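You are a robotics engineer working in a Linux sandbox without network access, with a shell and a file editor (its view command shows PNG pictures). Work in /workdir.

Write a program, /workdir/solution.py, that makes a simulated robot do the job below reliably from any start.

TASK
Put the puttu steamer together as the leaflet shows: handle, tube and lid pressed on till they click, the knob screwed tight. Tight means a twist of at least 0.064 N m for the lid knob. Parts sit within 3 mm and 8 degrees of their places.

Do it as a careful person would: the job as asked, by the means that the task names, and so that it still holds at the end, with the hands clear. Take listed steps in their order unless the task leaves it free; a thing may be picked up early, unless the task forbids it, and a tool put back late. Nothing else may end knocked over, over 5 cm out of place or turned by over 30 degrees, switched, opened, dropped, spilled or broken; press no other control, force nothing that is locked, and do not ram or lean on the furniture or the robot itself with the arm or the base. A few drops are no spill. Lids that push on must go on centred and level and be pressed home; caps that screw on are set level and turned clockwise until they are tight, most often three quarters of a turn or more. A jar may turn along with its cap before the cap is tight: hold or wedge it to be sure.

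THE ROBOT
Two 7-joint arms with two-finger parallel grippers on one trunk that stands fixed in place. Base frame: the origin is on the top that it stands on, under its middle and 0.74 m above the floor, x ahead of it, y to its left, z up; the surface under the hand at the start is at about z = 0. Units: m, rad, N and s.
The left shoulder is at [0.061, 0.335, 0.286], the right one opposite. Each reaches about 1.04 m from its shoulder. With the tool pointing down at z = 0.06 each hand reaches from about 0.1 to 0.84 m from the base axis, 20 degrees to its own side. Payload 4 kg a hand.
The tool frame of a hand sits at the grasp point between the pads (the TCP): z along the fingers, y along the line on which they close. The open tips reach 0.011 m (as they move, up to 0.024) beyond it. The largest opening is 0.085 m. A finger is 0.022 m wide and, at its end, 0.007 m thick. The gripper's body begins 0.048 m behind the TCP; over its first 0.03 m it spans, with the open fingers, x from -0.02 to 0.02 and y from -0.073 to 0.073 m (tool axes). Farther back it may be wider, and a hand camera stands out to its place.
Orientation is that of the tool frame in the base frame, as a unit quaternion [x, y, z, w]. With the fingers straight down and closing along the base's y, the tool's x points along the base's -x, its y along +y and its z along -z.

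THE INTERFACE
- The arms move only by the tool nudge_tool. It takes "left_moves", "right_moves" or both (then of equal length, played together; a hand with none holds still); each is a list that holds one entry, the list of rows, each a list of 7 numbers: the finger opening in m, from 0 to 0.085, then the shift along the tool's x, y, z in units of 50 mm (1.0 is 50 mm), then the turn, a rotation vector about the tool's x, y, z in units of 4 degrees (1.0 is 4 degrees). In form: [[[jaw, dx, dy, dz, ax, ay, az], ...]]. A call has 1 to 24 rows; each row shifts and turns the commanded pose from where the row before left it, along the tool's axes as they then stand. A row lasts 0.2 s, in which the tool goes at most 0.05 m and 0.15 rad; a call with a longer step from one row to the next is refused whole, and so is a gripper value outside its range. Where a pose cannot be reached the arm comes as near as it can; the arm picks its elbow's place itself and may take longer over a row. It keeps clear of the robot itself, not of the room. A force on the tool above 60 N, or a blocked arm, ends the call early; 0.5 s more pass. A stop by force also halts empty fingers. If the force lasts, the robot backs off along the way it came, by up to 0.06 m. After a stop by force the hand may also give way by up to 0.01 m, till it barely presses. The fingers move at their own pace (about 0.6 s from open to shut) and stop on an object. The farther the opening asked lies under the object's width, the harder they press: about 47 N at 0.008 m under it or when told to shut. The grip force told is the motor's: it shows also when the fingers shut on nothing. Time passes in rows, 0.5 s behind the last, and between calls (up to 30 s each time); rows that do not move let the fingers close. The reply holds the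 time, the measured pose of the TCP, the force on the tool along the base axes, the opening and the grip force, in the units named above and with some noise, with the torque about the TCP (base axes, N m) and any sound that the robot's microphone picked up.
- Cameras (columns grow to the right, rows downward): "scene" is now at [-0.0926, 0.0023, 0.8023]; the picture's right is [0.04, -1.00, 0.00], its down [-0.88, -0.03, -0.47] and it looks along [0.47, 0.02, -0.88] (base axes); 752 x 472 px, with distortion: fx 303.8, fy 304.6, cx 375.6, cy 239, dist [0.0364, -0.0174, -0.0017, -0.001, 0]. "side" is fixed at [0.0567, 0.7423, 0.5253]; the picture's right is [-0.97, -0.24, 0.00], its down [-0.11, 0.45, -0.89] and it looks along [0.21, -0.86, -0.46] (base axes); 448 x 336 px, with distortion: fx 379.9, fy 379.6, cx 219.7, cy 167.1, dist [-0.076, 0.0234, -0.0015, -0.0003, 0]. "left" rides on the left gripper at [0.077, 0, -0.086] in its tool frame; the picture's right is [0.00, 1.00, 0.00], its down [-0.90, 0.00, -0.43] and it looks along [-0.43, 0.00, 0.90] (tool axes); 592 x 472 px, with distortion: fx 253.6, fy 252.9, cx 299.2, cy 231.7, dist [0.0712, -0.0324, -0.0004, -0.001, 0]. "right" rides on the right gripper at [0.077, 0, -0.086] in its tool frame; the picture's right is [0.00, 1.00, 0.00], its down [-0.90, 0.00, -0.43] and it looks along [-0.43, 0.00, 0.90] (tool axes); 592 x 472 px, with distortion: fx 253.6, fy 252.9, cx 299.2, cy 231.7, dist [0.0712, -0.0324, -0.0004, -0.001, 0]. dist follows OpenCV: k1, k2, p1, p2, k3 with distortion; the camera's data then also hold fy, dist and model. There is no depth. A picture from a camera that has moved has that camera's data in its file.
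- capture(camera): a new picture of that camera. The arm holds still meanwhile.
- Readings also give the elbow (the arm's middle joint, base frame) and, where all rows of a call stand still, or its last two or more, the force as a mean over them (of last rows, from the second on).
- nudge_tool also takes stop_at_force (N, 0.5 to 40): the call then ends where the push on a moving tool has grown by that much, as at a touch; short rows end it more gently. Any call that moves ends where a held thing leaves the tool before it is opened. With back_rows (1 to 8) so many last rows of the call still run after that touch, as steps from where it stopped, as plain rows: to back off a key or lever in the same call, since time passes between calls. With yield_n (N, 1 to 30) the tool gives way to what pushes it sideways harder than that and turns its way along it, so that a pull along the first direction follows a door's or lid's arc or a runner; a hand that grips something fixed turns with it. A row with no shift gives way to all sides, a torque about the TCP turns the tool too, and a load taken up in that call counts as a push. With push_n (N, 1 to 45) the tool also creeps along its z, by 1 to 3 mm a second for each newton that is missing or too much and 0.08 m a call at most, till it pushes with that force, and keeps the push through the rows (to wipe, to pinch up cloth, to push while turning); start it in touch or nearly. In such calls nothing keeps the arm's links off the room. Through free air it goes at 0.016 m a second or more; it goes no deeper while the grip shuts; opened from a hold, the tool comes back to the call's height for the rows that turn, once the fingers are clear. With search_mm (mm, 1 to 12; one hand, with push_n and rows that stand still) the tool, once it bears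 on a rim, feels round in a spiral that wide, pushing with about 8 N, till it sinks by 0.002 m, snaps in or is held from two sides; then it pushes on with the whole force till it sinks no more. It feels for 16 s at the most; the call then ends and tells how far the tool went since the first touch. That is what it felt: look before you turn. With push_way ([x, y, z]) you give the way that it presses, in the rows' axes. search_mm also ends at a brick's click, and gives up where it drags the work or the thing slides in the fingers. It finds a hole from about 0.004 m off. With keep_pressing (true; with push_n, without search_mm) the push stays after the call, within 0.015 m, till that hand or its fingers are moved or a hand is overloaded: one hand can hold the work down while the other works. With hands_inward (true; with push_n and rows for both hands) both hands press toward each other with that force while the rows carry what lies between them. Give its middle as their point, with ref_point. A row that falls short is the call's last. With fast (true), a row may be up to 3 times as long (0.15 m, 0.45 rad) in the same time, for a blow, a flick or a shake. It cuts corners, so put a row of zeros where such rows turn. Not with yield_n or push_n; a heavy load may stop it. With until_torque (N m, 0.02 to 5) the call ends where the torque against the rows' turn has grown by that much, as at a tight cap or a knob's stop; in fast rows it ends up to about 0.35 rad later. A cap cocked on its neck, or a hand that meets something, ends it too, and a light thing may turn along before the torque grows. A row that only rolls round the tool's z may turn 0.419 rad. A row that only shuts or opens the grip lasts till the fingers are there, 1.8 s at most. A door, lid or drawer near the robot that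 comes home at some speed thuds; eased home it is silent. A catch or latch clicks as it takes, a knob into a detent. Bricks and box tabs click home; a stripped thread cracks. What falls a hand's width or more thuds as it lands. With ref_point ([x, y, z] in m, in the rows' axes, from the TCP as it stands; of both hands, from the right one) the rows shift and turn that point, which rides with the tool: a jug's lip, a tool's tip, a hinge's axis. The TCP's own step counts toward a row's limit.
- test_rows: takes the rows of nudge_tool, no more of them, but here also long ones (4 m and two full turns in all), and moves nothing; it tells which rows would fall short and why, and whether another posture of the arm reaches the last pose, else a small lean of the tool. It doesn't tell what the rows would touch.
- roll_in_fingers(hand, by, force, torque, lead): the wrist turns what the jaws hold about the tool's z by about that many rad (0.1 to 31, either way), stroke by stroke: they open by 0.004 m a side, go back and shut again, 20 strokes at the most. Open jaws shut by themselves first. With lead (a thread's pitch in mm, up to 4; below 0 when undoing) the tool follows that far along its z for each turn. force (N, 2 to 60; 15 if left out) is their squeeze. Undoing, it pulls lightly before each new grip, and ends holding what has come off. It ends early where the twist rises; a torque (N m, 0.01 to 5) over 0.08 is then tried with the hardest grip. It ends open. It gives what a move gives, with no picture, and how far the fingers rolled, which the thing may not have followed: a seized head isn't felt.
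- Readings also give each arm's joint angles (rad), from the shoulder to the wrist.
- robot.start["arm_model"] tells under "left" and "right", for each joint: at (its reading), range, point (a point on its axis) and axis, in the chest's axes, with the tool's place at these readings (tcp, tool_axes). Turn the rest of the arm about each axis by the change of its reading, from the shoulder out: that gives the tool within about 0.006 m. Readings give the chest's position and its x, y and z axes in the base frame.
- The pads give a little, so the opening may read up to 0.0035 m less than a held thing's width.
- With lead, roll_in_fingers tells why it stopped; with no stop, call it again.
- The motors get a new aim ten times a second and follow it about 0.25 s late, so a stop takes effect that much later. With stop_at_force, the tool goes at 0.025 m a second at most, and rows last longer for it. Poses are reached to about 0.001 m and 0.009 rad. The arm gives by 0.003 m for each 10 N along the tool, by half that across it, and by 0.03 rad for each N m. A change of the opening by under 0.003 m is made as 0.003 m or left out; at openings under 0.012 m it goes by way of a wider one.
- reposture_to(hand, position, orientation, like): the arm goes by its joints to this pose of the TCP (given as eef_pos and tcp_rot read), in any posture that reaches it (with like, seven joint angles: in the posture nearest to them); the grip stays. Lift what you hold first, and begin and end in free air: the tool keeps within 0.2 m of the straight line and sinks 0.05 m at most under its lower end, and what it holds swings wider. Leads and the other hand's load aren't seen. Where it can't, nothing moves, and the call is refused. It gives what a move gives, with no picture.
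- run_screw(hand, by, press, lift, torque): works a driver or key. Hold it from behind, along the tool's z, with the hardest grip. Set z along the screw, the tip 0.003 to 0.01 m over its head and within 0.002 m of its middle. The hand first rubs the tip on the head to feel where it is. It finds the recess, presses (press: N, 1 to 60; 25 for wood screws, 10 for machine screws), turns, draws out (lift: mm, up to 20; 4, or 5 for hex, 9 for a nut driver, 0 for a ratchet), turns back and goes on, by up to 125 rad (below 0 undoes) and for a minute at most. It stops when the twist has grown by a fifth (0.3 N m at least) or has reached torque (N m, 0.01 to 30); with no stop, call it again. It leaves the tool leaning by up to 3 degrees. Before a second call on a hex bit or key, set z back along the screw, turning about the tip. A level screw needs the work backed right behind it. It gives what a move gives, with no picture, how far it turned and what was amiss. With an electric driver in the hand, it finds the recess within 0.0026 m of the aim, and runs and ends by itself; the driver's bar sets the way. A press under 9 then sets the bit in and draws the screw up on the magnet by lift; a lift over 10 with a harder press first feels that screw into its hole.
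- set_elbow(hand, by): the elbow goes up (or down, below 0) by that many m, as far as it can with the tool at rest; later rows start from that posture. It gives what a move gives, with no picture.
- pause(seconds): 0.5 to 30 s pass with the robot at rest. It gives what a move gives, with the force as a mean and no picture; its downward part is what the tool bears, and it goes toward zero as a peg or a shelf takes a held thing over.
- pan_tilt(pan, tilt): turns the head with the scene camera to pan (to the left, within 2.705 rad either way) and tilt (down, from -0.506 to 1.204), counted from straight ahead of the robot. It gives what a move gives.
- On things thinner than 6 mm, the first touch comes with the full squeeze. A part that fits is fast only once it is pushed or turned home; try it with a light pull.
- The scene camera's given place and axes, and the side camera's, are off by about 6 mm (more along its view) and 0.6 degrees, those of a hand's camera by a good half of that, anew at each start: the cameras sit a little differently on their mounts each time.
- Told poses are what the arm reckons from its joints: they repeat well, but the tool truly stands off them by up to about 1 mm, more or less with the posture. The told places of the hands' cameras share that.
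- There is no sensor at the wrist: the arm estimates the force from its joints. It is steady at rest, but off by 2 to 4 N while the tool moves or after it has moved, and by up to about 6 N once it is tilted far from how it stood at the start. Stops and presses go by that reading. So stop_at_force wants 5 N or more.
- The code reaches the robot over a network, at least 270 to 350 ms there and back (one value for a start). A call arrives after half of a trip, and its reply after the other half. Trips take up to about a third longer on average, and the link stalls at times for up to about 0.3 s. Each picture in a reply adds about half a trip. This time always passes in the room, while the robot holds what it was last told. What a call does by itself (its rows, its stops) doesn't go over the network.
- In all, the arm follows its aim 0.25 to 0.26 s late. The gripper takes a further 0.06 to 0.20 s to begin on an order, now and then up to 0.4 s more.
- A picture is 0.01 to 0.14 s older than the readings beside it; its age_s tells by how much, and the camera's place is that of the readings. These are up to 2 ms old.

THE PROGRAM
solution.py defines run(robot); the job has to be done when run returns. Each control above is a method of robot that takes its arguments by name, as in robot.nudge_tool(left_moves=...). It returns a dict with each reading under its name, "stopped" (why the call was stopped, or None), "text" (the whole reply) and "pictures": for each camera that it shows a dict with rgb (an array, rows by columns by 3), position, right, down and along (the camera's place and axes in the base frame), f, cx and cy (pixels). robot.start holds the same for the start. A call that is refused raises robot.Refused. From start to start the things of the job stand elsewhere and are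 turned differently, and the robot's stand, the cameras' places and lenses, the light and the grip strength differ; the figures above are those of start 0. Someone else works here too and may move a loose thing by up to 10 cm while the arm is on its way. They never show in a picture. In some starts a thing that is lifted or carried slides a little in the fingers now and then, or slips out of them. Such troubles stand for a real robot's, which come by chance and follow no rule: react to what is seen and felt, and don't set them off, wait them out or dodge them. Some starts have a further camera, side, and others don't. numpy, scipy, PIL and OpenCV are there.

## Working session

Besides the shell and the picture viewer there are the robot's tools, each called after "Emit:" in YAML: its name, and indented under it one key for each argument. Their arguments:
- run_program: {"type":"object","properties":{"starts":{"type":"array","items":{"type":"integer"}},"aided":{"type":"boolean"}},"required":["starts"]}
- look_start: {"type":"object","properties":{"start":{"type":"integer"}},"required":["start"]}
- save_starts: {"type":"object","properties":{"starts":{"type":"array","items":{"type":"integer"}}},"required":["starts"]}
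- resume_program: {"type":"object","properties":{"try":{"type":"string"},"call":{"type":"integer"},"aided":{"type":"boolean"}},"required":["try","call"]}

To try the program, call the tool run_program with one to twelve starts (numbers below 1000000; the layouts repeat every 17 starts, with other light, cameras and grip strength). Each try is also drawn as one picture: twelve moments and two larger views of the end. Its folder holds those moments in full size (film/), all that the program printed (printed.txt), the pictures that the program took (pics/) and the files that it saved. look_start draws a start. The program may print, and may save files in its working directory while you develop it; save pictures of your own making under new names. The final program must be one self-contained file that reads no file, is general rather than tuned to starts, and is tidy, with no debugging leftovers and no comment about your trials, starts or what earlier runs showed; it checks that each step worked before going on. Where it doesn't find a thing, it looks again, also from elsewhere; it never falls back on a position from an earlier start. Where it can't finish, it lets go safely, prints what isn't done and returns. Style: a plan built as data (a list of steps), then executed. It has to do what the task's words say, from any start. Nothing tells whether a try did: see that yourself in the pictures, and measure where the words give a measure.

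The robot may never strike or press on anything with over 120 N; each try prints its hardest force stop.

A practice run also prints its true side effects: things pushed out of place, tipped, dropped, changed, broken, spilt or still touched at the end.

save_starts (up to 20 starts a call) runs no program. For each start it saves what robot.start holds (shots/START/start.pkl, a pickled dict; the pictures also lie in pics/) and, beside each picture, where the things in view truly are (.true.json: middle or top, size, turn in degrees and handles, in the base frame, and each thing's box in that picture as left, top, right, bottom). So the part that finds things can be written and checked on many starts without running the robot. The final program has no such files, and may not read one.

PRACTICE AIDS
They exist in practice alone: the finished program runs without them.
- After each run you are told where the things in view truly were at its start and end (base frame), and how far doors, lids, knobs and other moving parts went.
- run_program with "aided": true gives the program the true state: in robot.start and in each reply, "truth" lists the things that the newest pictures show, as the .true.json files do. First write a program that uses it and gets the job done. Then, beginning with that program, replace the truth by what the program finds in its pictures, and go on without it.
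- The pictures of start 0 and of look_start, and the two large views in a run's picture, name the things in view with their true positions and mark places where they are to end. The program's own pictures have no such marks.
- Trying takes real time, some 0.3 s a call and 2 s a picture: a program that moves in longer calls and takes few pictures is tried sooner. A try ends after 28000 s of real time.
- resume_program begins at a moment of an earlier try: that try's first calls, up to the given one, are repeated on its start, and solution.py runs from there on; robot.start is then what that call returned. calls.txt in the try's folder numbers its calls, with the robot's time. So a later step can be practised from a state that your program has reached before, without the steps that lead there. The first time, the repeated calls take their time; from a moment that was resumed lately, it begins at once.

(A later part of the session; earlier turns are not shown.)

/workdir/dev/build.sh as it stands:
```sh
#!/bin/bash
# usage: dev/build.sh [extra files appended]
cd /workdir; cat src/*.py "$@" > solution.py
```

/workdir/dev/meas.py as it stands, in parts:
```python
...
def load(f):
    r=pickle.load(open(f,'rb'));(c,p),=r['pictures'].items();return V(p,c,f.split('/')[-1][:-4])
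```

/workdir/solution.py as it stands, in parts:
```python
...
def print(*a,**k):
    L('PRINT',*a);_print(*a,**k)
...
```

```bash
cd /workdir && dev/build.sh && cp solution.py dev/keep/final_b.py && python - <<'EOF'
import ast,re,collections
s=open('solution.py').read();t=ast.parse(s)
words=collections.Counter(re.findall(r'[A-Za-z_]\w*',s))
defs=set()
for n in ast.walk(t):
    if isinstance(n,(ast.FunctionDef,ast.ClassDef)): defs.add(n.name)
    if isinstance(n,ast.Name) and isinstance(n.ctx,ast.Store): defs.add(n.id)
    if isinstance(n,ast.Attribute) and isinstance(n.ctx,ast.Store): defs.add(n.attr)
    if isinstance(n,ast.arg): defs.add(n.arg)
print('once:',[d for d in defs if words[d]<2])
print('long:',[i+1 for i,l in enumerate(s.splitlines()) if len(l)>125], len(s.splitlines()))
print([w for w in ('open(','pickle','truth','spy','np.load','imread','savefig') if w in s])
EOF
OMP_NUM_THREADS=1 python -c "import solution; print(len(solution.PLAN))"; rm -rf __pycache__; df -h /workdir | tail -1
```

```text
once: ['run']
long: [] 2449
[]
18
/dev/vda        252G  4.1G   78G   5% /
```

Emit:
run_program:
  starts: [93,94,95,96,97,98,99,100,101,102,103,104]
  aided: false

```text
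start 93: the program ran to its end; ended at 1230 s after 662 calls; force stops 0; side effects: none; picture: runs/044_start93/film.png
truly, at the start (base frame, m): puttu pot middle [0.308, -0.072, 0.056], turned 177.0 degrees; gasket ring middle [0.354, 0.256, 0.013], turned 121.0 degrees; steam disc middle [0.326, 0.088, 0.023], turned 133.0 degrees; wooden grip sleeve middle [0.442, -0.276, 0.039], turned 152.0 degrees; puttu tube middle [0.41, 0.15, 0.038], turned 51.0 degrees; tube lid middle [0.442, -0.395, 0.018], turned 100.0 degrees; lid knob middle [0.143, -0.366, 0.011], turned -34.0 degrees; pot handle middle [0.304, -0.241, 0.021], turned -143.0 degrees; parts board middle [0.335, 0.165, 0.005], turned -88.0 degrees; parts board middle [0.325, -0.32, 0.005], turned -90.0 degrees; puttu steamer leaflet middle [0.616, -0.073, 0.133], turned -93.0 degrees
truly, at the end (base frame, m): puttu pot middle [0.313, -0.067, 0.056], turned 143.0 degrees; gasket ring middle [0.322, -0.074, 0.093], turned 46.0 degrees; steam disc middle [0.323, -0.074, 0.118], turned 124.0 degrees; wooden grip sleeve middle [0.322, -0.074, 0.169], turned -179.0 degrees; puttu tube middle [0.322, -0.074, 0.167], turned -75.0 degrees; tube lid middle [0.322, -0.074, 0.238], turned 175.0 degrees; lid knob middle [0.322, -0.074, 0.251], turned -45.0 degrees; pot handle middle [0.22, 0.004, 0.069], turned 143.0 degrees
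The steamer is put together.

start 94: the program ran to its end; ended at 1203 s after 633 calls; force stops 0; side effects: none; picture: runs/044_start94/film.png
truly, at the start (base frame, m): puttu pot middle [0.238, 0.03, 0.056], turned -175.0 degrees; gasket ring middle [0.394, 0.286, 0.015], turned -25.0 degrees; steam disc middle [0.323, 0.163, 0.023], turned -41.0 degrees; wooden grip sleeve middle [0.395, -0.203, 0.039], turned -118.0 degrees; puttu tube middle [0.246, 0.338, 0.036], turned 156.0 degrees; tube lid middle [0.174, -0.176, 0.021], turned 148.0 degrees; lid knob middle [0.277, -0.281, 0.021], turned 66.0 degrees; pot handle middle [0.284, -0.184, 0.021], turned 172.0 degrees; puttu steamer leaflet middle [0.569, -0.096, 0.133], turned -91.0 degrees; parts board middle [0.264, 0.263, 0.005], turned -104.0 degrees; parts board middle [0.281, -0.241, 0.005], turned -100.0 degrees
truly, at the end (base frame, m): puttu pot middle [0.246, 0.042, 0.056], turned 114.0 degrees; gasket ring middle [0.25, 0.031, 0.093], turned -150.0 degrees; steam disc middle [0.25, 0.032, 0.118], turned -69.0 degrees; wooden grip sleeve middle [0.25, 0.032, 0.169], turned -55.0 degrees; puttu tube middle [0.25, 0.031, 0.167], turned 51.0 degrees; tube lid middle [0.25, 0.031, 0.238], turned 171.0 degrees; lid knob middle [0.25, 0.031, 0.251], turned 60.0 degrees; pot handle middle [0.198, 0.149, 0.069], turned 114.0 degrees
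set the knob on its stud: the fingers did not close on the thing as planned
The steamer is put together.

start 95: the program ran to its end; ended at 1234 s after 646 calls; force stops 0; side effects: none; picture: runs/044_start95/film.png
truly, at the start (base frame, m): puttu pot middle [0.332, -0.06, 0.056], turned 109.0 degrees; gasket ring middle [0.21, 0.101, 0.015], turned -112.0 degrees; steam disc middle [0.203, 0.25, 0.023], turned 90.0 degrees; wooden grip sleeve middle [0.363, -0.226, 0.037], turned 65.0 degrees; puttu tube middle [0.372, 0.141, 0.038], turned 84.0 degrees; tube lid middle [0.423, -0.41, 0.019], turned 74.0 degrees; lid knob middle [0.364, -0.335, 0.021], turned -179.0 degrees; pot handle middle [0.22, -0.247, 0.021], turned 77.0 degrees; parts board middle [0.302, 0.174, 0.005], turned -95.0 degrees; puttu steamer leaflet middle [0.603, -0.179, 0.133], turned -94.0 degrees; parts board middle [0.328, -0.323, 0.005], turned -87.0 degrees
truly, at the end (base frame, m): puttu pot middle [0.326, -0.066, 0.056], turned 146.0 degrees; gasket ring middle [0.336, -0.072, 0.093], turned -127.0 degrees; steam disc middle [0.335, -0.072, 0.118], turned 55.0 degrees; wooden grip sleeve middle [0.335, -0.072, 0.169], turned 56.0 degrees; puttu tube middle [0.335, -0.072, 0.167], turned -38.0 degrees; tube lid middle [0.335, -0.072, 0.238], turned 145.0 degrees; lid knob middle [0.335, -0.072, 0.251], turned -148.0 degrees; pot handle middle [0.228, -0.001, 0.069], turned 146.0 degrees
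lay the steam disc on the neck: the fingers did not close on the thing as planned
The steamer is put together.

start 96: the program ran to its end; ended at 1264 s after 621 calls; force stops 0; side effects: none; picture: runs/044_start96/film.png
truly, at the start (base frame, m): puttu pot middle [0.307, -0.079, 0.056], turned 110.0 degrees; gasket ring middle [0.223, 0.101, 0.014], turned -155.0 degrees; steam disc middle [0.222, 0.214, 0.023], turned -13.0 degrees; wooden grip sleeve middle [0.426, -0.406, 0.036], turned 167.0 degrees; puttu tube middle [0.398, 0.168, 0.038], turned 140.0 degrees; tube lid middle [0.315, -0.394, 0.021], turned -73.0 degrees; lid knob middle [0.248, -0.409, 0.011], turned 71.0 degrees; pot handle middle [0.256, -0.271, 0.021], turned 38.0 degrees; puttu steamer leaflet middle [0.628, -0.104, 0.133], turned -89.0 degrees; parts board middle [0.32, -0.319, 0.005], turned -93.0 degrees; parts board middle [0.325, 0.182, 0.005], turned -88.0 degrees
truly, at the end (base frame, m): puttu pot middle [0.312, -0.078, 0.056], turned 89.0 degrees; gasket ring middle [0.312, -0.09, 0.093], turned -127.0 degrees; steam disc middle [0.312, -0.09, 0.118], turned -48.0 degrees; wooden grip sleeve middle [0.312, -0.09, 0.169], turned -122.0 degrees; puttu tube middle [0.312, -0.09, 0.167], turned 78.0 degrees; tube lid middle [0.312, -0.09, 0.238], turned -28.0 degrees; lid knob middle [0.312, -0.09, 0.251], turned 49.0 degrees; pot handle middle [0.314, 0.039, 0.069], turned 89.0 degrees
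set the handle on its tab: the handle is not where it was
The steamer is put together.

start 97: the program ran to its end; ended at 1232 s after 612 calls; force stops 0; side effects: none; picture: runs/044_start97/film.png
truly, at the start (base frame, m): puttu pot middle [0.25, 0.011, 0.056], turned 98.0 degrees; gasket ring middle [0.295, 0.173, 0.015], turned 42.0 degrees; steam disc middle [0.173, 0.326, 0.019], turned -51.0 degrees; wooden grip sleeve middle [0.269, -0.219, 0.039], turned -157.0 degrees; puttu tube middle [0.401, 0.172, 0.035], turned -55.0 degrees; tube lid middle [0.333, -0.302, 0.021], turned -86.0 degrees; lid knob middle [0.247, -0.318, 0.021], turned 96.0 degrees; pot handle middle [0.171, -0.211, 0.021], turned -73.0 degrees; puttu steamer leaflet middle [0.546, -0.183, 0.133], turned -96.0 degrees; parts board middle [0.273, 0.231, 0.005], turned -90.0 degrees; parts board middle [0.266, -0.265, 0.005], turned -86.0 degrees
truly, at the end (base frame, m): puttu pot middle [0.248, 0.01, 0.056], turned 93.0 degrees; gasket ring middle [0.248, -0.002, 0.093], turned 37.0 degrees; steam disc middle [0.248, -0.002, 0.118], turned -79.0 degrees; wooden grip sleeve middle [0.248, -0.002, 0.169], turned -167.0 degrees; puttu tube middle [0.248, -0.002, 0.167], turned 37.0 degrees; tube lid middle [0.248, -0.002, 0.238], turned -86.0 degrees; lid knob middle [0.248, -0.002, 0.251], turned 99.0 degrees; pot handle middle [0.241, 0.127, 0.069], turned 93.0 degrees
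The steamer is put together.

start 98: the program ran to its end; ended at 1218 s after 620 calls; force stops 0; side effects: none; picture: runs/044_start98/film.png
truly, at the start (base frame, m): puttu pot middle [0.23, -0.022, 0.056], turned -94.0 degrees; gasket ring middle [0.354, 0.142, 0.013], turned 15.0 degrees; steam disc middle [0.269, 0.232, 0.023], turned 101.0 degrees; wooden grip sleeve middle [0.447, -0.255, 0.039], turned 25.0 degrees; puttu tube middle [0.432, 0.292, 0.035], turned -52.0 degrees; tube lid middle [0.384, -0.348, 0.021], turned 2.0 degrees; lid knob middle [0.286, -0.194, 0.021], turned 75.0 degrees; pot handle middle [0.262, -0.309, 0.021], turned 1.0 degrees; puttu steamer leaflet middle [0.606, -0.189, 0.133], turned -90.0 degrees; parts board middle [0.31, 0.227, 0.005], turned -85.0 degrees; parts board middle [0.325, -0.27, 0.005], turned -90.0 degrees
truly, at the end (base frame, m): puttu pot middle [0.233, -0.022, 0.056], turned -98.0 degrees; gasket ring middle [0.235, -0.011, 0.093], turned -7.0 degrees; steam disc middle [0.234, -0.011, 0.118], turned 91.0 degrees; wooden grip sleeve middle [0.234, -0.01, 0.169], turned 89.0 degrees; puttu tube middle [0.234, -0.011, 0.167], turned 34.0 degrees; tube lid middle [0.234, -0.011, 0.238], turned 62.0 degrees; lid knob middle [0.234, -0.011, 0.251], turned 75.0 degrees; pot handle middle [0.217, -0.138, 0.069], turned -98.0 degrees
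set the gasket on the neck: the ring is not where it was
The steamer is put together.

start 99: the program ran to its end; ended at 1345 s after 692 calls; force stops 0; side effects: none; picture: runs/044_start99/film.png
truly, at the start (base frame, m): puttu pot middle [0.288, 0.098, 0.056], turned -135.0 degrees; gasket ring middle [0.391, 0.276, 0.015], turned 76.0 degrees; steam disc middle [0.286, 0.418, 0.023], turned 99.0 degrees; wooden grip sleeve middle [0.339, -0.087, 0.039], turned 62.0 degrees; puttu tube middle [0.243, 0.298, 0.038], turned 100.0 degrees; tube lid middle [0.307, -0.259, 0.02], turned -95.0 degrees; lid knob middle [0.347, -0.332, 0.012], turned -109.0 degrees; pot handle middle [0.174, -0.087, 0.021], turned 19.0 degrees; puttu steamer leaflet middle [0.578, -0.046, 0.133], turned -91.0 degrees; parts board middle [0.275, -0.17, 0.005], turned -90.0 degrees; parts board middle [0.29, 0.337, 0.005], turned -91.0 degrees
truly, at the end (base frame, m): puttu pot middle [0.288, 0.1, 0.056], turned -134.0 degrees; gasket ring middle [0.296, 0.108, 0.093], turned 16.0 degrees; steam disc middle [0.296, 0.108, 0.118], turned 41.0 degrees; wooden grip sleeve middle [0.295, 0.109, 0.169], turned 128.0 degrees; puttu tube middle [0.296, 0.108, 0.167], turned 140.0 degrees; tube lid middle [0.296, 0.108, 0.238], turned 164.0 degrees; lid knob middle [0.296, 0.108, 0.251], turned -40.0 degrees; pot handle middle [0.207, 0.015, 0.069], turned -134.0 degrees
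set the handle on its tab: the handle left the fingers
set the gasket on the neck: the fingers did not close on the thing as planned
slide the sleeve onto the tube: the sleeve left the fingers
set the lid on the tube: the lid left the fingers
The steamer is put together.

start 100: the program ran to its end; ended at 1104 s after 562 calls; force stops 0; side effects: none; picture: runs/044_start100/film.png
truly, at the start (base frame, m): puttu pot middle [0.244, -0.007, 0.056], turned -1.0 degrees; gasket ring middle [0.334, 0.249, 0.015], turned -15.0 degrees; steam disc middle [0.235, 0.119, 0.023], turned 168.0 degrees; wooden grip sleeve middle [0.387, -0.217, 0.036], turned -134.0 degrees; puttu tube middle [0.501, 0.092, 0.028], turned 134.0 degrees; tube lid middle [0.422, -0.408, 0.018], turned 27.0 degrees; lid knob middle [0.312, -0.244, 0.021], turned 87.0 degrees; pot handle middle [0.3, -0.331, 0.021], turned -96.0 degrees; puttu steamer leaflet middle [0.61, -0.166, 0.133], turned -96.0 degrees; parts board middle [0.325, 0.18, 0.005], turned -90.0 degrees; parts board middle [0.322, -0.315, 0.005], turned -91.0 degrees
truly, at the end (base frame, m): puttu pot middle [0.244, -0.008, 0.056], turned -2.0 degrees; gasket ring middle [0.233, -0.007, 0.093], turned 29.0 degrees; steam disc middle [0.233, -0.007, 0.118], turned 165.0 degrees; wooden grip sleeve middle [0.233, -0.007, 0.169], turned -95.0 degrees; puttu tube middle [0.233, -0.007, 0.167], turned 122.0 degrees; tube lid middle [0.233, -0.007, 0.238], turned 134.0 degrees; lid knob middle [0.233, -0.007, 0.251], turned 86.0 degrees; pot handle middle [0.362, -0.013, 0.069], turned -3.0 degrees
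The steamer is put together.

start 101: the program ran to its end; ended at 1188 s after 589 calls; force stops 0; side effects: none; picture: runs/044_start101/film.png
truly, at the start (base frame, m): puttu pot middle [0.231, 0.06, 0.056], turned 138.0 degrees; gasket ring middle [0.301, 0.242, 0.015], turned 130.0 degrees; steam disc middle [0.289, 0.377, 0.019], turned 42.0 degrees; wooden grip sleeve middle [0.396, -0.162, 0.039], turned 14.0 degrees; puttu tube middle [0.444, 0.243, 0.036], turned 135.0 degrees; tube lid middle [0.403, -0.288, 0.021], turned 144.0 degrees; lid knob middle [0.232, -0.316, 0.012], turned 150.0 degrees; pot handle middle [0.19, -0.161, 0.019], turned -146.0 degrees; puttu steamer leaflet middle [0.601, -0.127, 0.133], turned -94.0 degrees; parts board middle [0.325, 0.28, 0.005], turned -90.0 degrees; parts board middle [0.325, -0.22, 0.005], turned -90.0 degrees
truly, at the end (base frame, m): puttu pot middle [0.236, 0.06, 0.056], turned 112.0 degrees; gasket ring middle [0.241, 0.05, 0.093], turned 133.0 degrees; steam disc middle [0.241, 0.05, 0.118], turned -98.0 degrees; wooden grip sleeve middle [0.241, 0.049, 0.169], turned 39.0 degrees; puttu tube middle [0.241, 0.05, 0.167], turned 46.0 degrees; tube lid middle [0.241, 0.05, 0.238], turned -139.0 degrees; lid knob middle [0.241, 0.05, 0.251], turned -20.0 degrees; pot handle middle [0.193, 0.169, 0.069], turned 112.0 degrees
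The steamer is put together.

start 102: the program ran to its end; ended at 1125 s after 582 calls; force stops 0; side effects: none; picture: runs/044_start102/film.png
truly, at the start (base frame, m): puttu pot middle [0.234, -0.038, 0.056], turned -108.0 degrees; gasket ring middle [0.334, 0.18, 0.015], turned 72.0 degrees; steam disc middle [0.249, 0.257, 0.023], turned -41.0 degrees; wooden grip sleeve middle [0.435, -0.218, 0.039], turned 47.0 degrees; puttu tube middle [0.453, 0.073, 0.028], turned -77.0 degrees; tube lid middle [0.373, -0.331, 0.021], turned 37.0 degrees; lid knob middle [0.293, -0.267, 0.021], turned -111.0 degrees; pot handle middle [0.21, -0.313, 0.021], turned -178.0 degrees; puttu steamer leaflet middle [0.609, -0.179, 0.133], turned -85.0 degrees; parts board middle [0.324, -0.257, 0.005], turned -89.0 degrees; parts board middle [0.338, 0.237, 0.005], turned -93.0 degrees
truly, at the end (base frame, m): puttu pot middle [0.237, -0.037, 0.056], turned -110.0 degrees; gasket ring middle [0.241, -0.026, 0.093], turned 38.0 degrees; steam disc middle [0.24, -0.026, 0.118], turned -60.0 degrees; wooden grip sleeve middle [0.241, -0.027, 0.169], turned 89.0 degrees; puttu tube middle [0.241, -0.026, 0.167], turned -139.0 degrees; tube lid middle [0.241, -0.026, 0.238], turned 75.0 degrees; lid knob middle [0.241, -0.026, 0.251], turned -112.0 degrees; pot handle middle [0.196, -0.147, 0.069], turned -110.0 degrees
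The steamer is put together.

start 103: the program ran to its end; ended at 1213 s after 636 calls; force stops 0; side effects: none; picture: runs/044_start103/film.png
truly, at the start (base frame, m): puttu pot middle [0.325, -0.098, 0.056], turned -29.0 degrees; gasket ring middle [0.438, 0.149, 0.015], turned 103.0 degrees; steam disc middle [0.331, 0.049, 0.023], turned -138.0 degrees; wooden grip sleeve middle [0.456, -0.279, 0.034], turned -45.0 degrees; puttu tube middle [0.347, 0.14, 0.038], turned 49.0 degrees; tube lid middle [0.431, -0.399, 0.021], turned 15.0 degrees; lid knob middle [0.304, -0.214, 0.011], turned 16.0 degrees; pot handle middle [0.291, -0.426, 0.021], turned 70.0 degrees; puttu steamer leaflet middle [0.623, -0.253, 0.133], turned -91.0 degrees; parts board middle [0.321, -0.371, 0.005], turned -92.0 degrees; parts board middle [0.314, 0.131, 0.005], turned -97.0 degrees
truly, at the end (base frame, m): puttu pot middle [0.329, -0.096, 0.056], turned -30.0 degrees; gasket ring middle [0.319, -0.091, 0.093], turned 75.0 degrees; steam disc middle [0.319, -0.091, 0.118], turned -153.0 degrees; wooden grip sleeve middle [0.319, -0.09, 0.169], turned -14.0 degrees; puttu tube middle [0.319, -0.09, 0.167], turned 64.0 degrees; tube lid middle [0.319, -0.09, 0.238], turned 52.0 degrees; lid knob middle [0.319, -0.09, 0.251], turned -131.0 degrees; pot handle middle [0.431, -0.154, 0.069], turned -30.0 degrees
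set the tube over the neck: the tube left the fingers
The steamer is put together.

start 104: the program ran to its end; ended at 1091 s after 580 calls; force stops 0; side effects: none; picture: runs/044_start104/film.png
truly, at the start (base frame, m): puttu pot middle [0.232, -0.111, 0.056], turned -67.0 degrees; gasket ring middle [0.292, 0.123, 0.015], turned 54.0 degrees; steam disc middle [0.41, 0.093, 0.023], turned -100.0 degrees; wooden grip sleeve middle [0.321, -0.268, 0.035], turned -34.0 degrees; puttu tube middle [0.329, 0.223, 0.035], turned 170.0 degrees; tube lid middle [0.229, -0.297, 0.021], turned 70.0 degrees; lid knob middle [0.402, -0.35, 0.021], turned -108.0 degrees; pot handle middle [0.269, -0.454, 0.021], turned 82.0 degrees; puttu steamer leaflet middle [0.606, -0.296, 0.133], turned -89.0 degrees; parts board middle [0.34, 0.13, 0.005], turned -87.0 degrees; parts board middle [0.325, -0.37, 0.005], turned -90.0 degrees
truly, at the end (base frame, m): puttu pot middle [0.236, -0.106, 0.056], turned -31.0 degrees; gasket ring middle [0.227, -0.1, 0.093], turned 47.0 degrees; steam disc middle [0.227, -0.1, 0.118], turned -130.0 degrees; wooden grip sleeve middle [0.227, -0.099, 0.169], turned -52.0 degrees; puttu tube middle [0.227, -0.1, 0.167], turned -54.0 degrees; tube lid middle [0.227, -0.1, 0.238], turned 65.0 degrees; lid knob middle [0.227, -0.1, 0.251], turned -27.0 degrees; pot handle middle [0.336, -0.167, 0.069], turned -32.0 degrees
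The steamer is put together.
```

```bash
cd /workdir; ls runs/044_start99 runs/044_start99/film; tail -32 runs/044_start99/calls.txt | cut -c1-260; cat dev/plain.py | head -20
```

```text
runs/044_start99:
calls.txt
film
film.png
pics
printed.txt
solution.py

runs/044_start99/film:
00_0s.png
01_30s.png
02_81s.png
03_141s.png
04_217s.png
05_340s.png
06_528s.png
07_685s.png
08_815s.png
09_920s.png
10_1138s.png
11_1345s.png
658 1287.9 s nudge_tool
659 1289.1 s nudge_tool
660 1295.0 s nudge_tool
661 1296.4 s nudge_tool
662 1300.6 s nudge_tool
663 1302.5 s nudge_tool
664 1303.8 s nudge_tool
665 1305.0 s nudge_tool
666 1306.0 s nudge_tool
667 1307.4 s nudge_tool
668 1308.8 s nudge_tool
669 1310.2 s nudge_tool
670 1311.4 s nudge_tool
671 1312.4 s nudge_tool
672 1313.4 s nudge_tool
673 1314.8 s nudge_tool
674 1316.1 s nudge_tool
675 1317.5 s nudge_tool
676 1318.9 s nudge_tool
677 1320.3 s nudge_tool
678 1321.8 s nudge_tool
679 1324.0 s nudge_tool
680 1327.2 s reposture_to
681 1329.4 s reposture_to
682 1331.8 s reposture_to
683 1333.1 s pause
684 1333.4 s capture
685 1337.2 s reposture_to
686 1338.5 s pause
687 1338.8 s capture
688 1342.8 s reposture_to
689 1344.6 s reposture_to
"""Views of an unaided run, from its pictures:  P=Plain(folder); P.calibrate(); P.view('099_right')"""
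exec(open('/workdir/dev/data.py').read())
from PIL import Image
import os
class Plain:
    def __init__(P,folder):
        P.folder=f'/workdir/runs/{folder}';n=int(folder.split('start')[-1])
        P.start=pickle.load(open(f'/workdir/shots/{n%17}/start.pkl','rb'))
        P.room=Room();P.rig=Rig(types.SimpleNamespace(start=P.start),P.room);P.eyes=Eyes(P.rig)
        P.names=sorted((f.split('/')[-1][:-4] for f in glob.glob(P.folder+'/pics/*.png')),key=lambda s:int(s.split('_')[0]))
    def view(P,name,opening=WIDEST):
        if isinstance(name,int): name=next(s for s in P.names if int(s.split('_')[0])==name)
        d=json.load(open(f'{P.folder}/pics/{name}.json'));d['rgb']=rgb=np.array(Image.open(f'{P.folder}/pics/{name}.png').convert('RGB'))
        c=name.split('_')[1];told=pose(d['position'],frame(d['along'],d['right']));fixed=P.rig.fixed;balls=fixed[fixed[:,2]<0.4]
        if c!='scene': balls=np.vstack([balls,carried((told@inverse(LENS))[None],hand_balls(opening))[0]])
        else: balls=np.vstack([balls,*(a.balls(a.rest) for a in P.rig.arms)])
        v=View(d,c,told,P.eyes.mounts,balls);v.rgb=rgb;v.name=name;return v
    def calibrate(P):
        cache=P.folder+'/cal.pkl';room=P.room
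        if not os.path.exists(cache):
```

View /workdir/runs/044_start99/film.png

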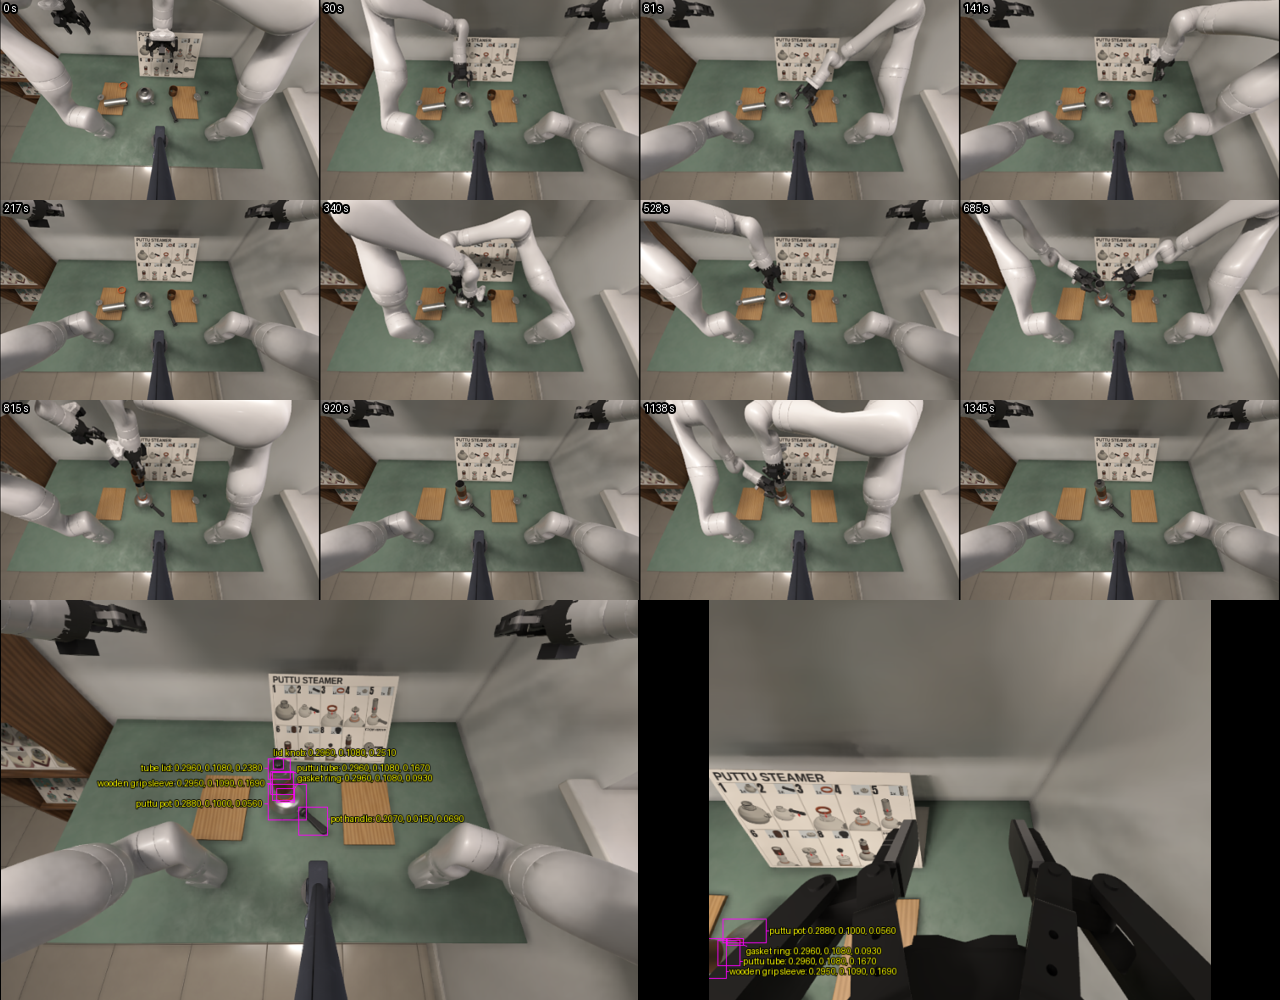

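```bash
cd /workdir && python - <<'EOF'
import glob
from PIL import Image,ImageDraw
W=Image.new('RGB',(4*360,3*400))
for i,n in enumerate(range(93,105)):
    f=sorted(glob.glob(f'runs/044_start{n}/pics/*.png'),key=lambda s:int(s.split('/')[-1].split('_')[0]))[-1]
    im=Image.open(f).convert('RGB').crop((180,140,420,407)).resize((360,400),Image.BICUBIC)
    ImageDraw.Draw(im).text((4,4),str(n),fill='yellow');W.paste(im,(i%4*360,i//4*400))
W.save('/tmp/ends.png')
EOF
python - <<'EOF'
import glob,pickle,numpy as np,re
for f in sorted(glob.glob('/workdir/runs/043_start*/spy.pkl')):
    R=pickle.load(open(f,'rb'))['replies']
    out=[]
    for i,(n,name,k,r) in enumerate(R):
        if 'until_torque' in k:
            h='left' if 'left_moves' in k else 'right'
            out.append((k['until_torque'],r[h+'_torque'][2]-R[i-1][3][h+'_torque'][2],'torque grew' in (r['stopped'] or '')))
    heard=[r['heard'] for _,_,_,r in R if r.get('heard')]
    print(f.split('/')[-2],len(out),'last strokes:',[(a,round(b,2),c) for a,b,c in out[-3:]],heard)
EOF
diff <(sed -n '/def screw_tight/,/is not tight/p' runs/043_start81/solution.py) <(sed -n '/def screw_tight/,/is not tight/p' solution.py) && echo same screwing code; cmp solution.py runs/044_start104/solution.py && echo same file as run
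```

```text
043_start81 14 last strokes: [(0.35, -0.03, True), (0.35, -0.04, True), (0.35, -0.08, True)] ['snap', 'snap', 'snap']
043_start82 14 last strokes: [(0.35, 0.04, True), (0.35, -0.06, True), (0.35, -0.14, True)] ['snap', 'snap', 'snap']
043_start83 14 last strokes: [(0.35, -0.03, True), (0.35, 0.05, True), (0.35, -0.06, True)] ['snap', 'snap', 'snap']
043_start84 15 last strokes: [(0.35, -0.12, True), (0.35, 0.05, True), (0.35, -0.19, True)] ['snap', 'snap', 'snap']
043_start85 14 last strokes: [(0.35, -0.03, True), (0.35, -0.07, True), (0.35, -0.04, True)] ['snap', 'snap', 'snap']
043_start86 14 last strokes: [(0.35, 0.03, True), (0.35, -0.12, True), (0.35, 0.02, True)] ['snap', 'snap', 'snap']
043_start87 14 last strokes: [(0.35, 0.02, True), (0.35, 0.06, True), (0.35, 0.0, True)] ['snap', 'snap', 'snap']
043_start88 14 last strokes: [(0.35, -0.04, True), (0.35, 0.04, True), (0.35, -0.09, True)] ['snap', 'snap', 'snap']
043_start89 14 last strokes: [(0.35, -0.09, True), (0.35, -0.01, True), (0.35, 0.17, True)] ['snap', 'snap', 'snap']
043_start90 15 last strokes: [(0.35, 0.02, True), (0.35, 0.04, True), (0.35, -0.13, True)] ['snap', 'snap', 'snap']
043_start91 15 last strokes: [(0.35, 0.11, True), (0.35, -0.03, True), (0.35, -0.19, True)] ['snap', 'snap', 'snap']
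043_start92 14 last strokes: [(0.35, -0.06, True), (0.35, -0.1, True), (0.35, -0.17, True)] ['snap', 'snap', 'snap']
same screwing code
same file as run
```

View /tmp/ends.png

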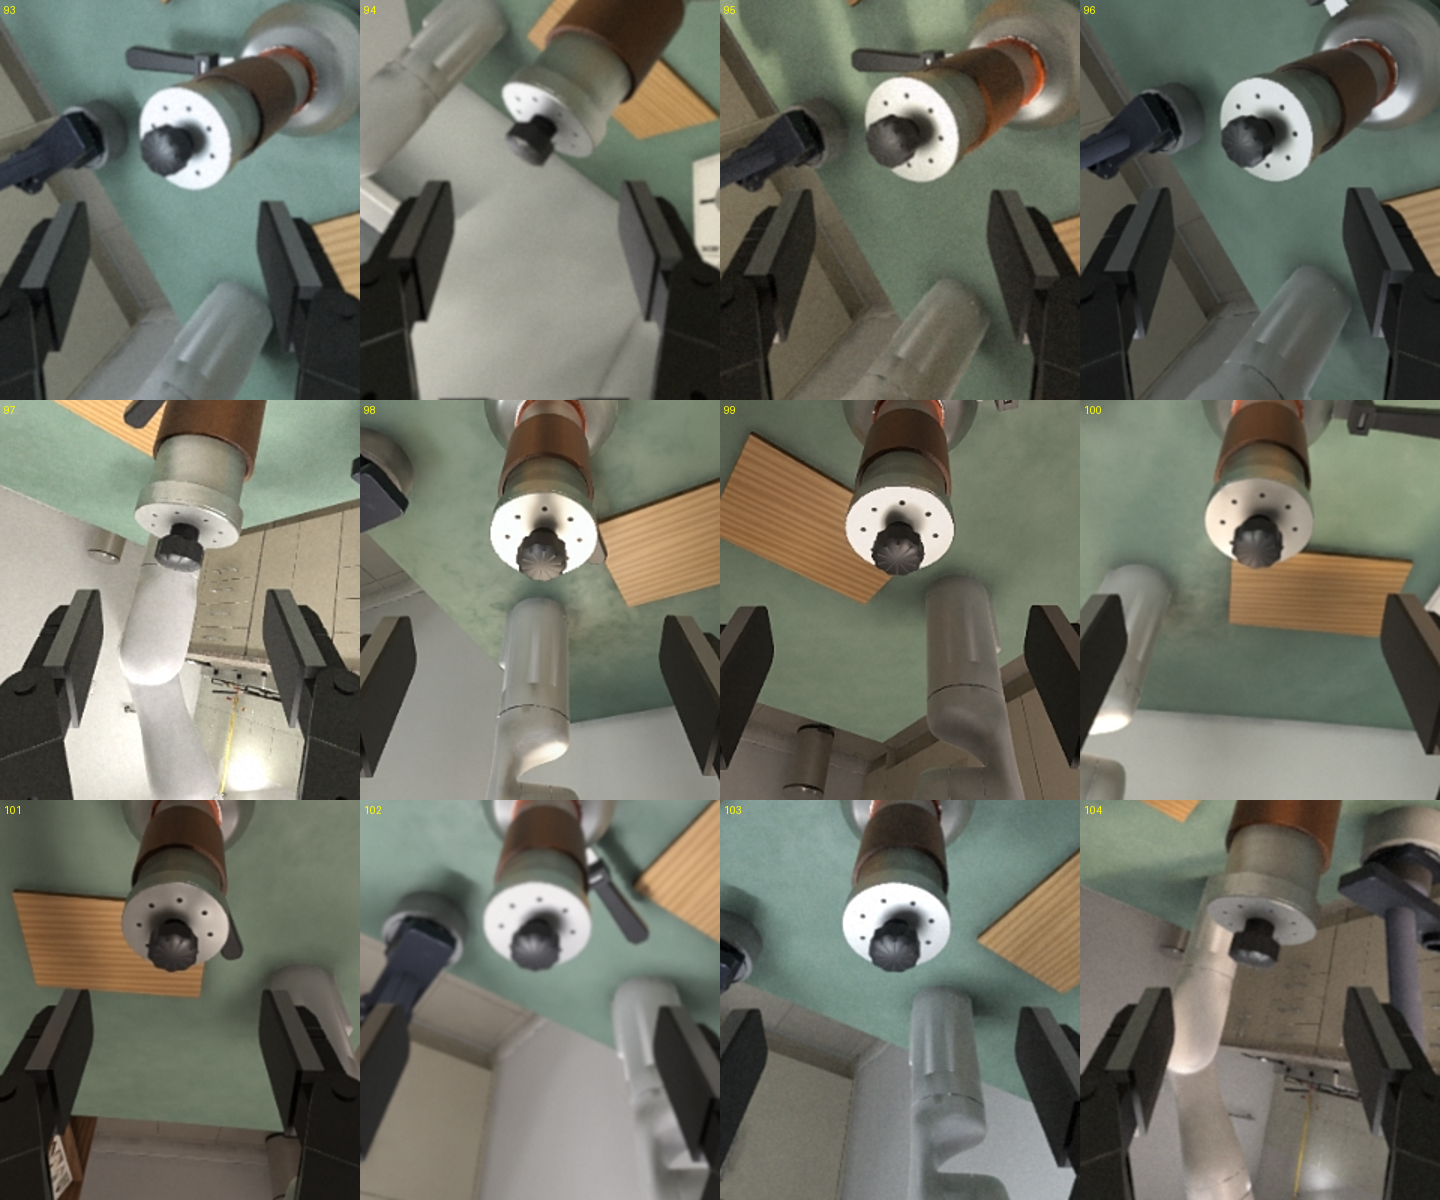

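```bash
cd /workdir && python - <<'EOF'
import glob,pickle,numpy as np,re
from scipy.spatial.transform import Rotation as Rt
for f in sorted(glob.glob('/workdir/runs/043_start*/spy.pkl')):
    R=pickle.load(open(f,'rb'))['replies']
    out=[];
    for i,(n,name,k,r) in enumerate(R):
        if 'until_torque' in k:
            h='left' if 'left_moves' in k else 'right';o='right' if h=='left' else 'left'
            a=(Rt.from_quat(R[i-1][3][h+'_tcp_rot']).inv()*Rt.from_quat(r[h+'_tcp_rot'])).magnitude()
            out.append((a,r[h+'_torque'][2],r[o+'_torque'][2],r[h+'_eef_pos'][2],r));
    print(f.split('/')[-2],'total %.1f'%sum(o[0] for o in out),'last angles',[round(o[0],2) for o in out[-5:]],'Tz',[round(o[1],2) for o in out[-5:]],'other',[round(o[2],2) for o in out[-5:]])
print(out[-1][4]['text'][:1500])
EOF
```

```text
043_start81 total 25.6 last angles [2.35, 1.7, 0.15, 0.11, 0.09] Tz [0.06, -0.08, 0.04, -0.04, -0.01] other [-0.13, 0.16, 0.05, -0.13, 0.16]
043_start82 total 25.4 last angles [2.35, 1.64, 0.09, 0.09, 0.07] Tz [-0.03, -0.05, -0.13, -0.2, -0.22] other [0.26, 0.12, 0.21, 0.06, -0.02]
043_start83 total 25.5 last angles [2.36, 1.78, 0.09, 0.07, 0.08] Tz [0.08, -0.1, -0.05, -0.02, -0.03] other [-0.34, -0.3, -0.43, -0.05, -0.36]
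043_start84 total 25.5 last angles [2.35, 1.6, 0.04, 0.11, 0.11] Tz [-0.13, -0.01, -0.08, 0.02, -0.15] other [0.05, -0.2, -0.1, -0.18, 0.03]
043_start85 total 25.5 last angles [2.35, 1.67, 0.05, 0.13, 0.17] Tz [-0.08, -0.03, -0.07, -0.02, 0.0] other [-0.04, 0.02, -0.17, -0.01, -0.14]
043_start86 total 25.4 last angles [2.35, 1.7, 0.04, 0.06, 0.1] Tz [-0.07, -0.26, -0.05, -0.04, 0.04] other [-0.33, -0.23, -0.12, -0.3, -0.36]
043_start87 total 25.5 last angles [2.35, 1.77, 0.11, 0.12, 0.07] Tz [-0.01, -0.05, 0.06, 0.04, -0.06] other [-0.03, -0.35, -0.23, -0.4, -0.29]
043_start88 total 25.5 last angles [2.35, 1.73, 0.06, 0.1, 0.1] Tz [-0.08, -0.03, -0.03, 0.1, 0.05] other [-0.4, -0.07, 0.03, -0.06, 0.19]
043_start89 total 25.5 last angles [2.35, 1.77, 0.1, 0.08, 0.05] Tz [-0.08, 0.01, -0.13, -0.24, -0.14] other [0.26, 0.31, 0.37, 0.31, 0.29]
043_start90 total 25.4 last angles [2.35, 0.57, 0.07, 0.09, 0.07] Tz [0.04, 0.0, 0.06, 0.13, 0.02] other [-0.19, 0.08, 0.04, 0.02, 0.02]
043_start91 total 25.4 last angles [2.35, 1.19, 0.07, 0.09, 0.08] Tz [0.0, 0.07, 0.04, -0.01, -0.16] other [0.18, 0.24, 0.38, 0.33, 0.0]
043_start92 total 25.6 last angles [2.35, 1.71, 0.09, 0.19, 0.1] Tz [0.16, 0.1, 0.12, 0.18, 0.15] other [-0.66, -0.7, -0.7, -0.77, -0.72]
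time_s: 1119.5
left_eef_pos: [0.3449, 0.0679, 0.276]
left_tcp_rot: [0.987, 0.158, 0.004, 0.001]
left_ft_force: [1.0, 0.3, 1.5]
left_torque: [-0.09, 0.13, 0.15]
left_gripper_width: 0.0259
left_finger_force: 41.0
left_joint angles: [0.621, 0.225, -0.152, 1.71, 0.04, 1.204, -1.101]
left_elbow: [0.1389, 0.2808, 0.6961]
right_eef_pos: [0.3497, 0.0584, 0.123]
right_tcp_rot: [0.678, -0.46, -0.474, -0.323]
right_ft_force: [-3.4, -2.9, -4.5]
right_torque: [0.89, 0.14, -0.72]
right_gripper_width: 0.0521
right_finger_force: 41.3
right_joint angles: [0.23, 0.942, -0.08, 1.965, -1.374, 1.192, -0.258]
right_elbow: [0.3918, -0.2578, 0.5339]
left joints allow a turn about the tool's z of: [5.236, -2.094]
chest position: [0.0002, -0.0001, 0.2856]
chest axes: [[1.0, 0.0, 0.0], [0.0, 1.0, 0.0], [0.0, 0.0, 1.0]]
head pan, tilt: [0.002, 1.101]
stopped in row 3 (left hand): the torque grew by the amount asked; the commanded pose is now the measured one
```

```bash
cd /workdir && python - <<'EOF'
import glob,json,numpy as np
from PIL import Image,ImageDraw
cases={94:(0.277,-0.281,0.021),95:(0.203,0.25,0.023),99:(0.391,0.276,0.015)}
rows=[]
for n,p in cases.items():
    p=np.array(p);row=[]
    for f in sorted(glob.glob(f'runs/044_start{n}/pics/*.json'),key=lambda s:int(s.split('/')[-1].split('_')[0])):
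        d=json.load(open(f))
        if 'scene' in f or 'side' in f: continue
        v=p-np.array(d['position']);z=v@d['along'];u=np.array([v@d['right'],v@d['down']])/z
        if 0<z<0.21 and np.hypot(*u)<0.75:
            c=u*d['f']+(d['cx'],d['cy']);h=0.075*d['f']/z
            im=Image.open(f[:-4]+'png').convert('RGB').crop((c[0]-h,c[1]-h,c[0]+h,c[1]+h)).resize((230,230),Image.BICUBIC)
            dr=ImageDraw.Draw(im);dr.text((3,3),f"{n} {f.split('/')[-1][:-5]}",fill='yellow');dr.ellipse((112,112,118,118),outline='cyan');row.append(im)
    rows.append(row[:7]);print(n,len(row))
W=Image.new('RGB',(7*230,3*230))
for j,r in enumerate(rows):
    for i,im in enumerate(r): W.paste(im,(i*230,j*230))
W.save('/tmp/miss.png')
EOF
```

```text
94 9
95 2
99 2
```

View /tmp/miss.png

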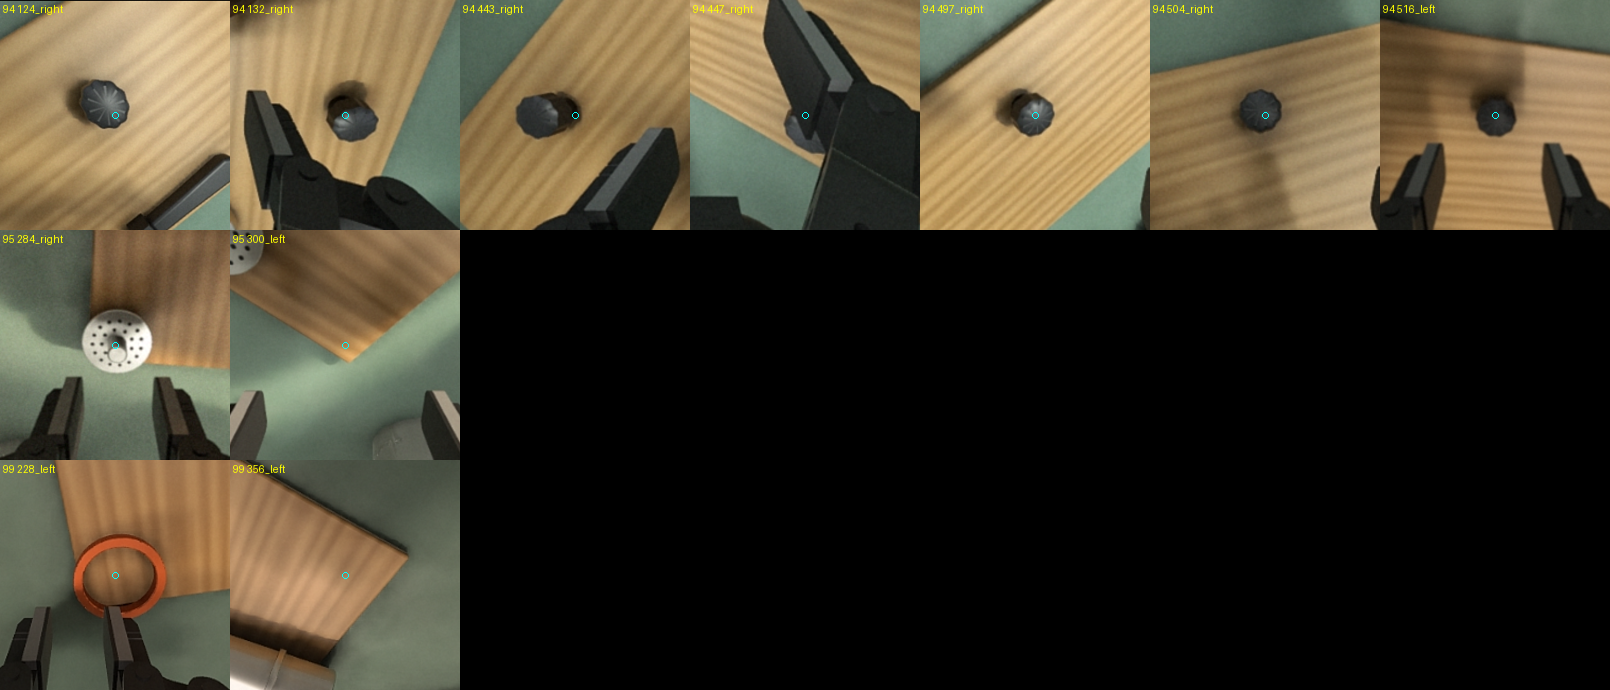

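```bash
cd /workdir && python - <<'EOF'
import glob,json,numpy as np
from PIL import Image,ImageDraw
cases={94:((0.277,-0.281,0.021),516),99:((0.391,0.276,0.015),228)}
W=Image.new('RGB',(6*280,2*280))
for j,(n,(p,k)) in enumerate(cases.items()):
    p=np.array(p);i=0
    for f in sorted(glob.glob(f'runs/044_start{n}/pics/*.json'),key=lambda s:int(s.split('/')[-1].split('_')[0])):
        if int(f.split('/')[-1].split('_')[0])<k or i>5: continue
        d=json.load(open(f))
        v=p-np.array(d['position']);z=v@d['along'];u=np.array([v@d['right'],v@d['down']])/z
        if 0<z and np.hypot(*u)<0.6:
            c=u*d['f']+(d['cx'],d['cy']);h=0.13*d['f']/z
            im=Image.open(f[:-4]+'png').convert('RGB').crop((c[0]-h,c[1]-h,c[0]+h,c[1]+h)).resize((280,280),Image.BICUBIC)
            dr=ImageDraw.Draw(im);dr.text((3,3),f"{n} {f.split('/')[-1][:-5]}",fill='yellow');dr.ellipse((137,137,143,143),outline='cyan');W.paste(im,(i*280,j*280));i+=1
W.save('/tmp/miss.png')
EOF
```

```text
(no output)
```

View /tmp/miss.png

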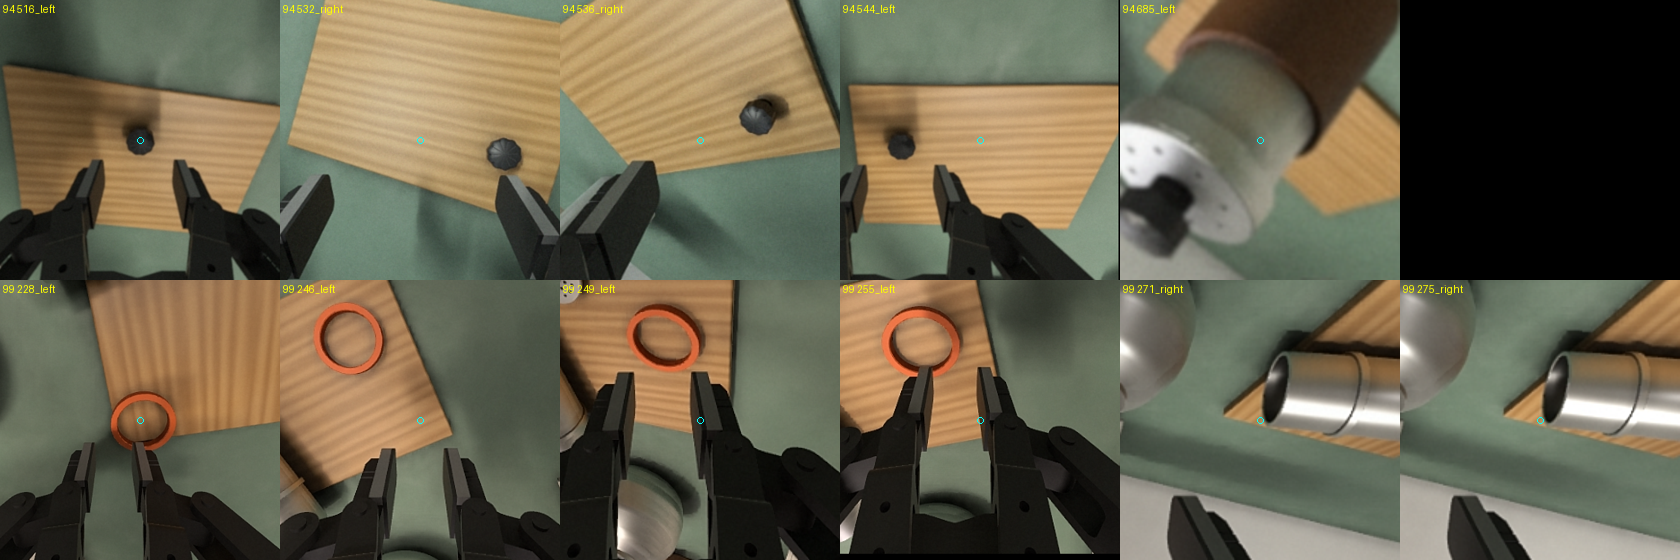

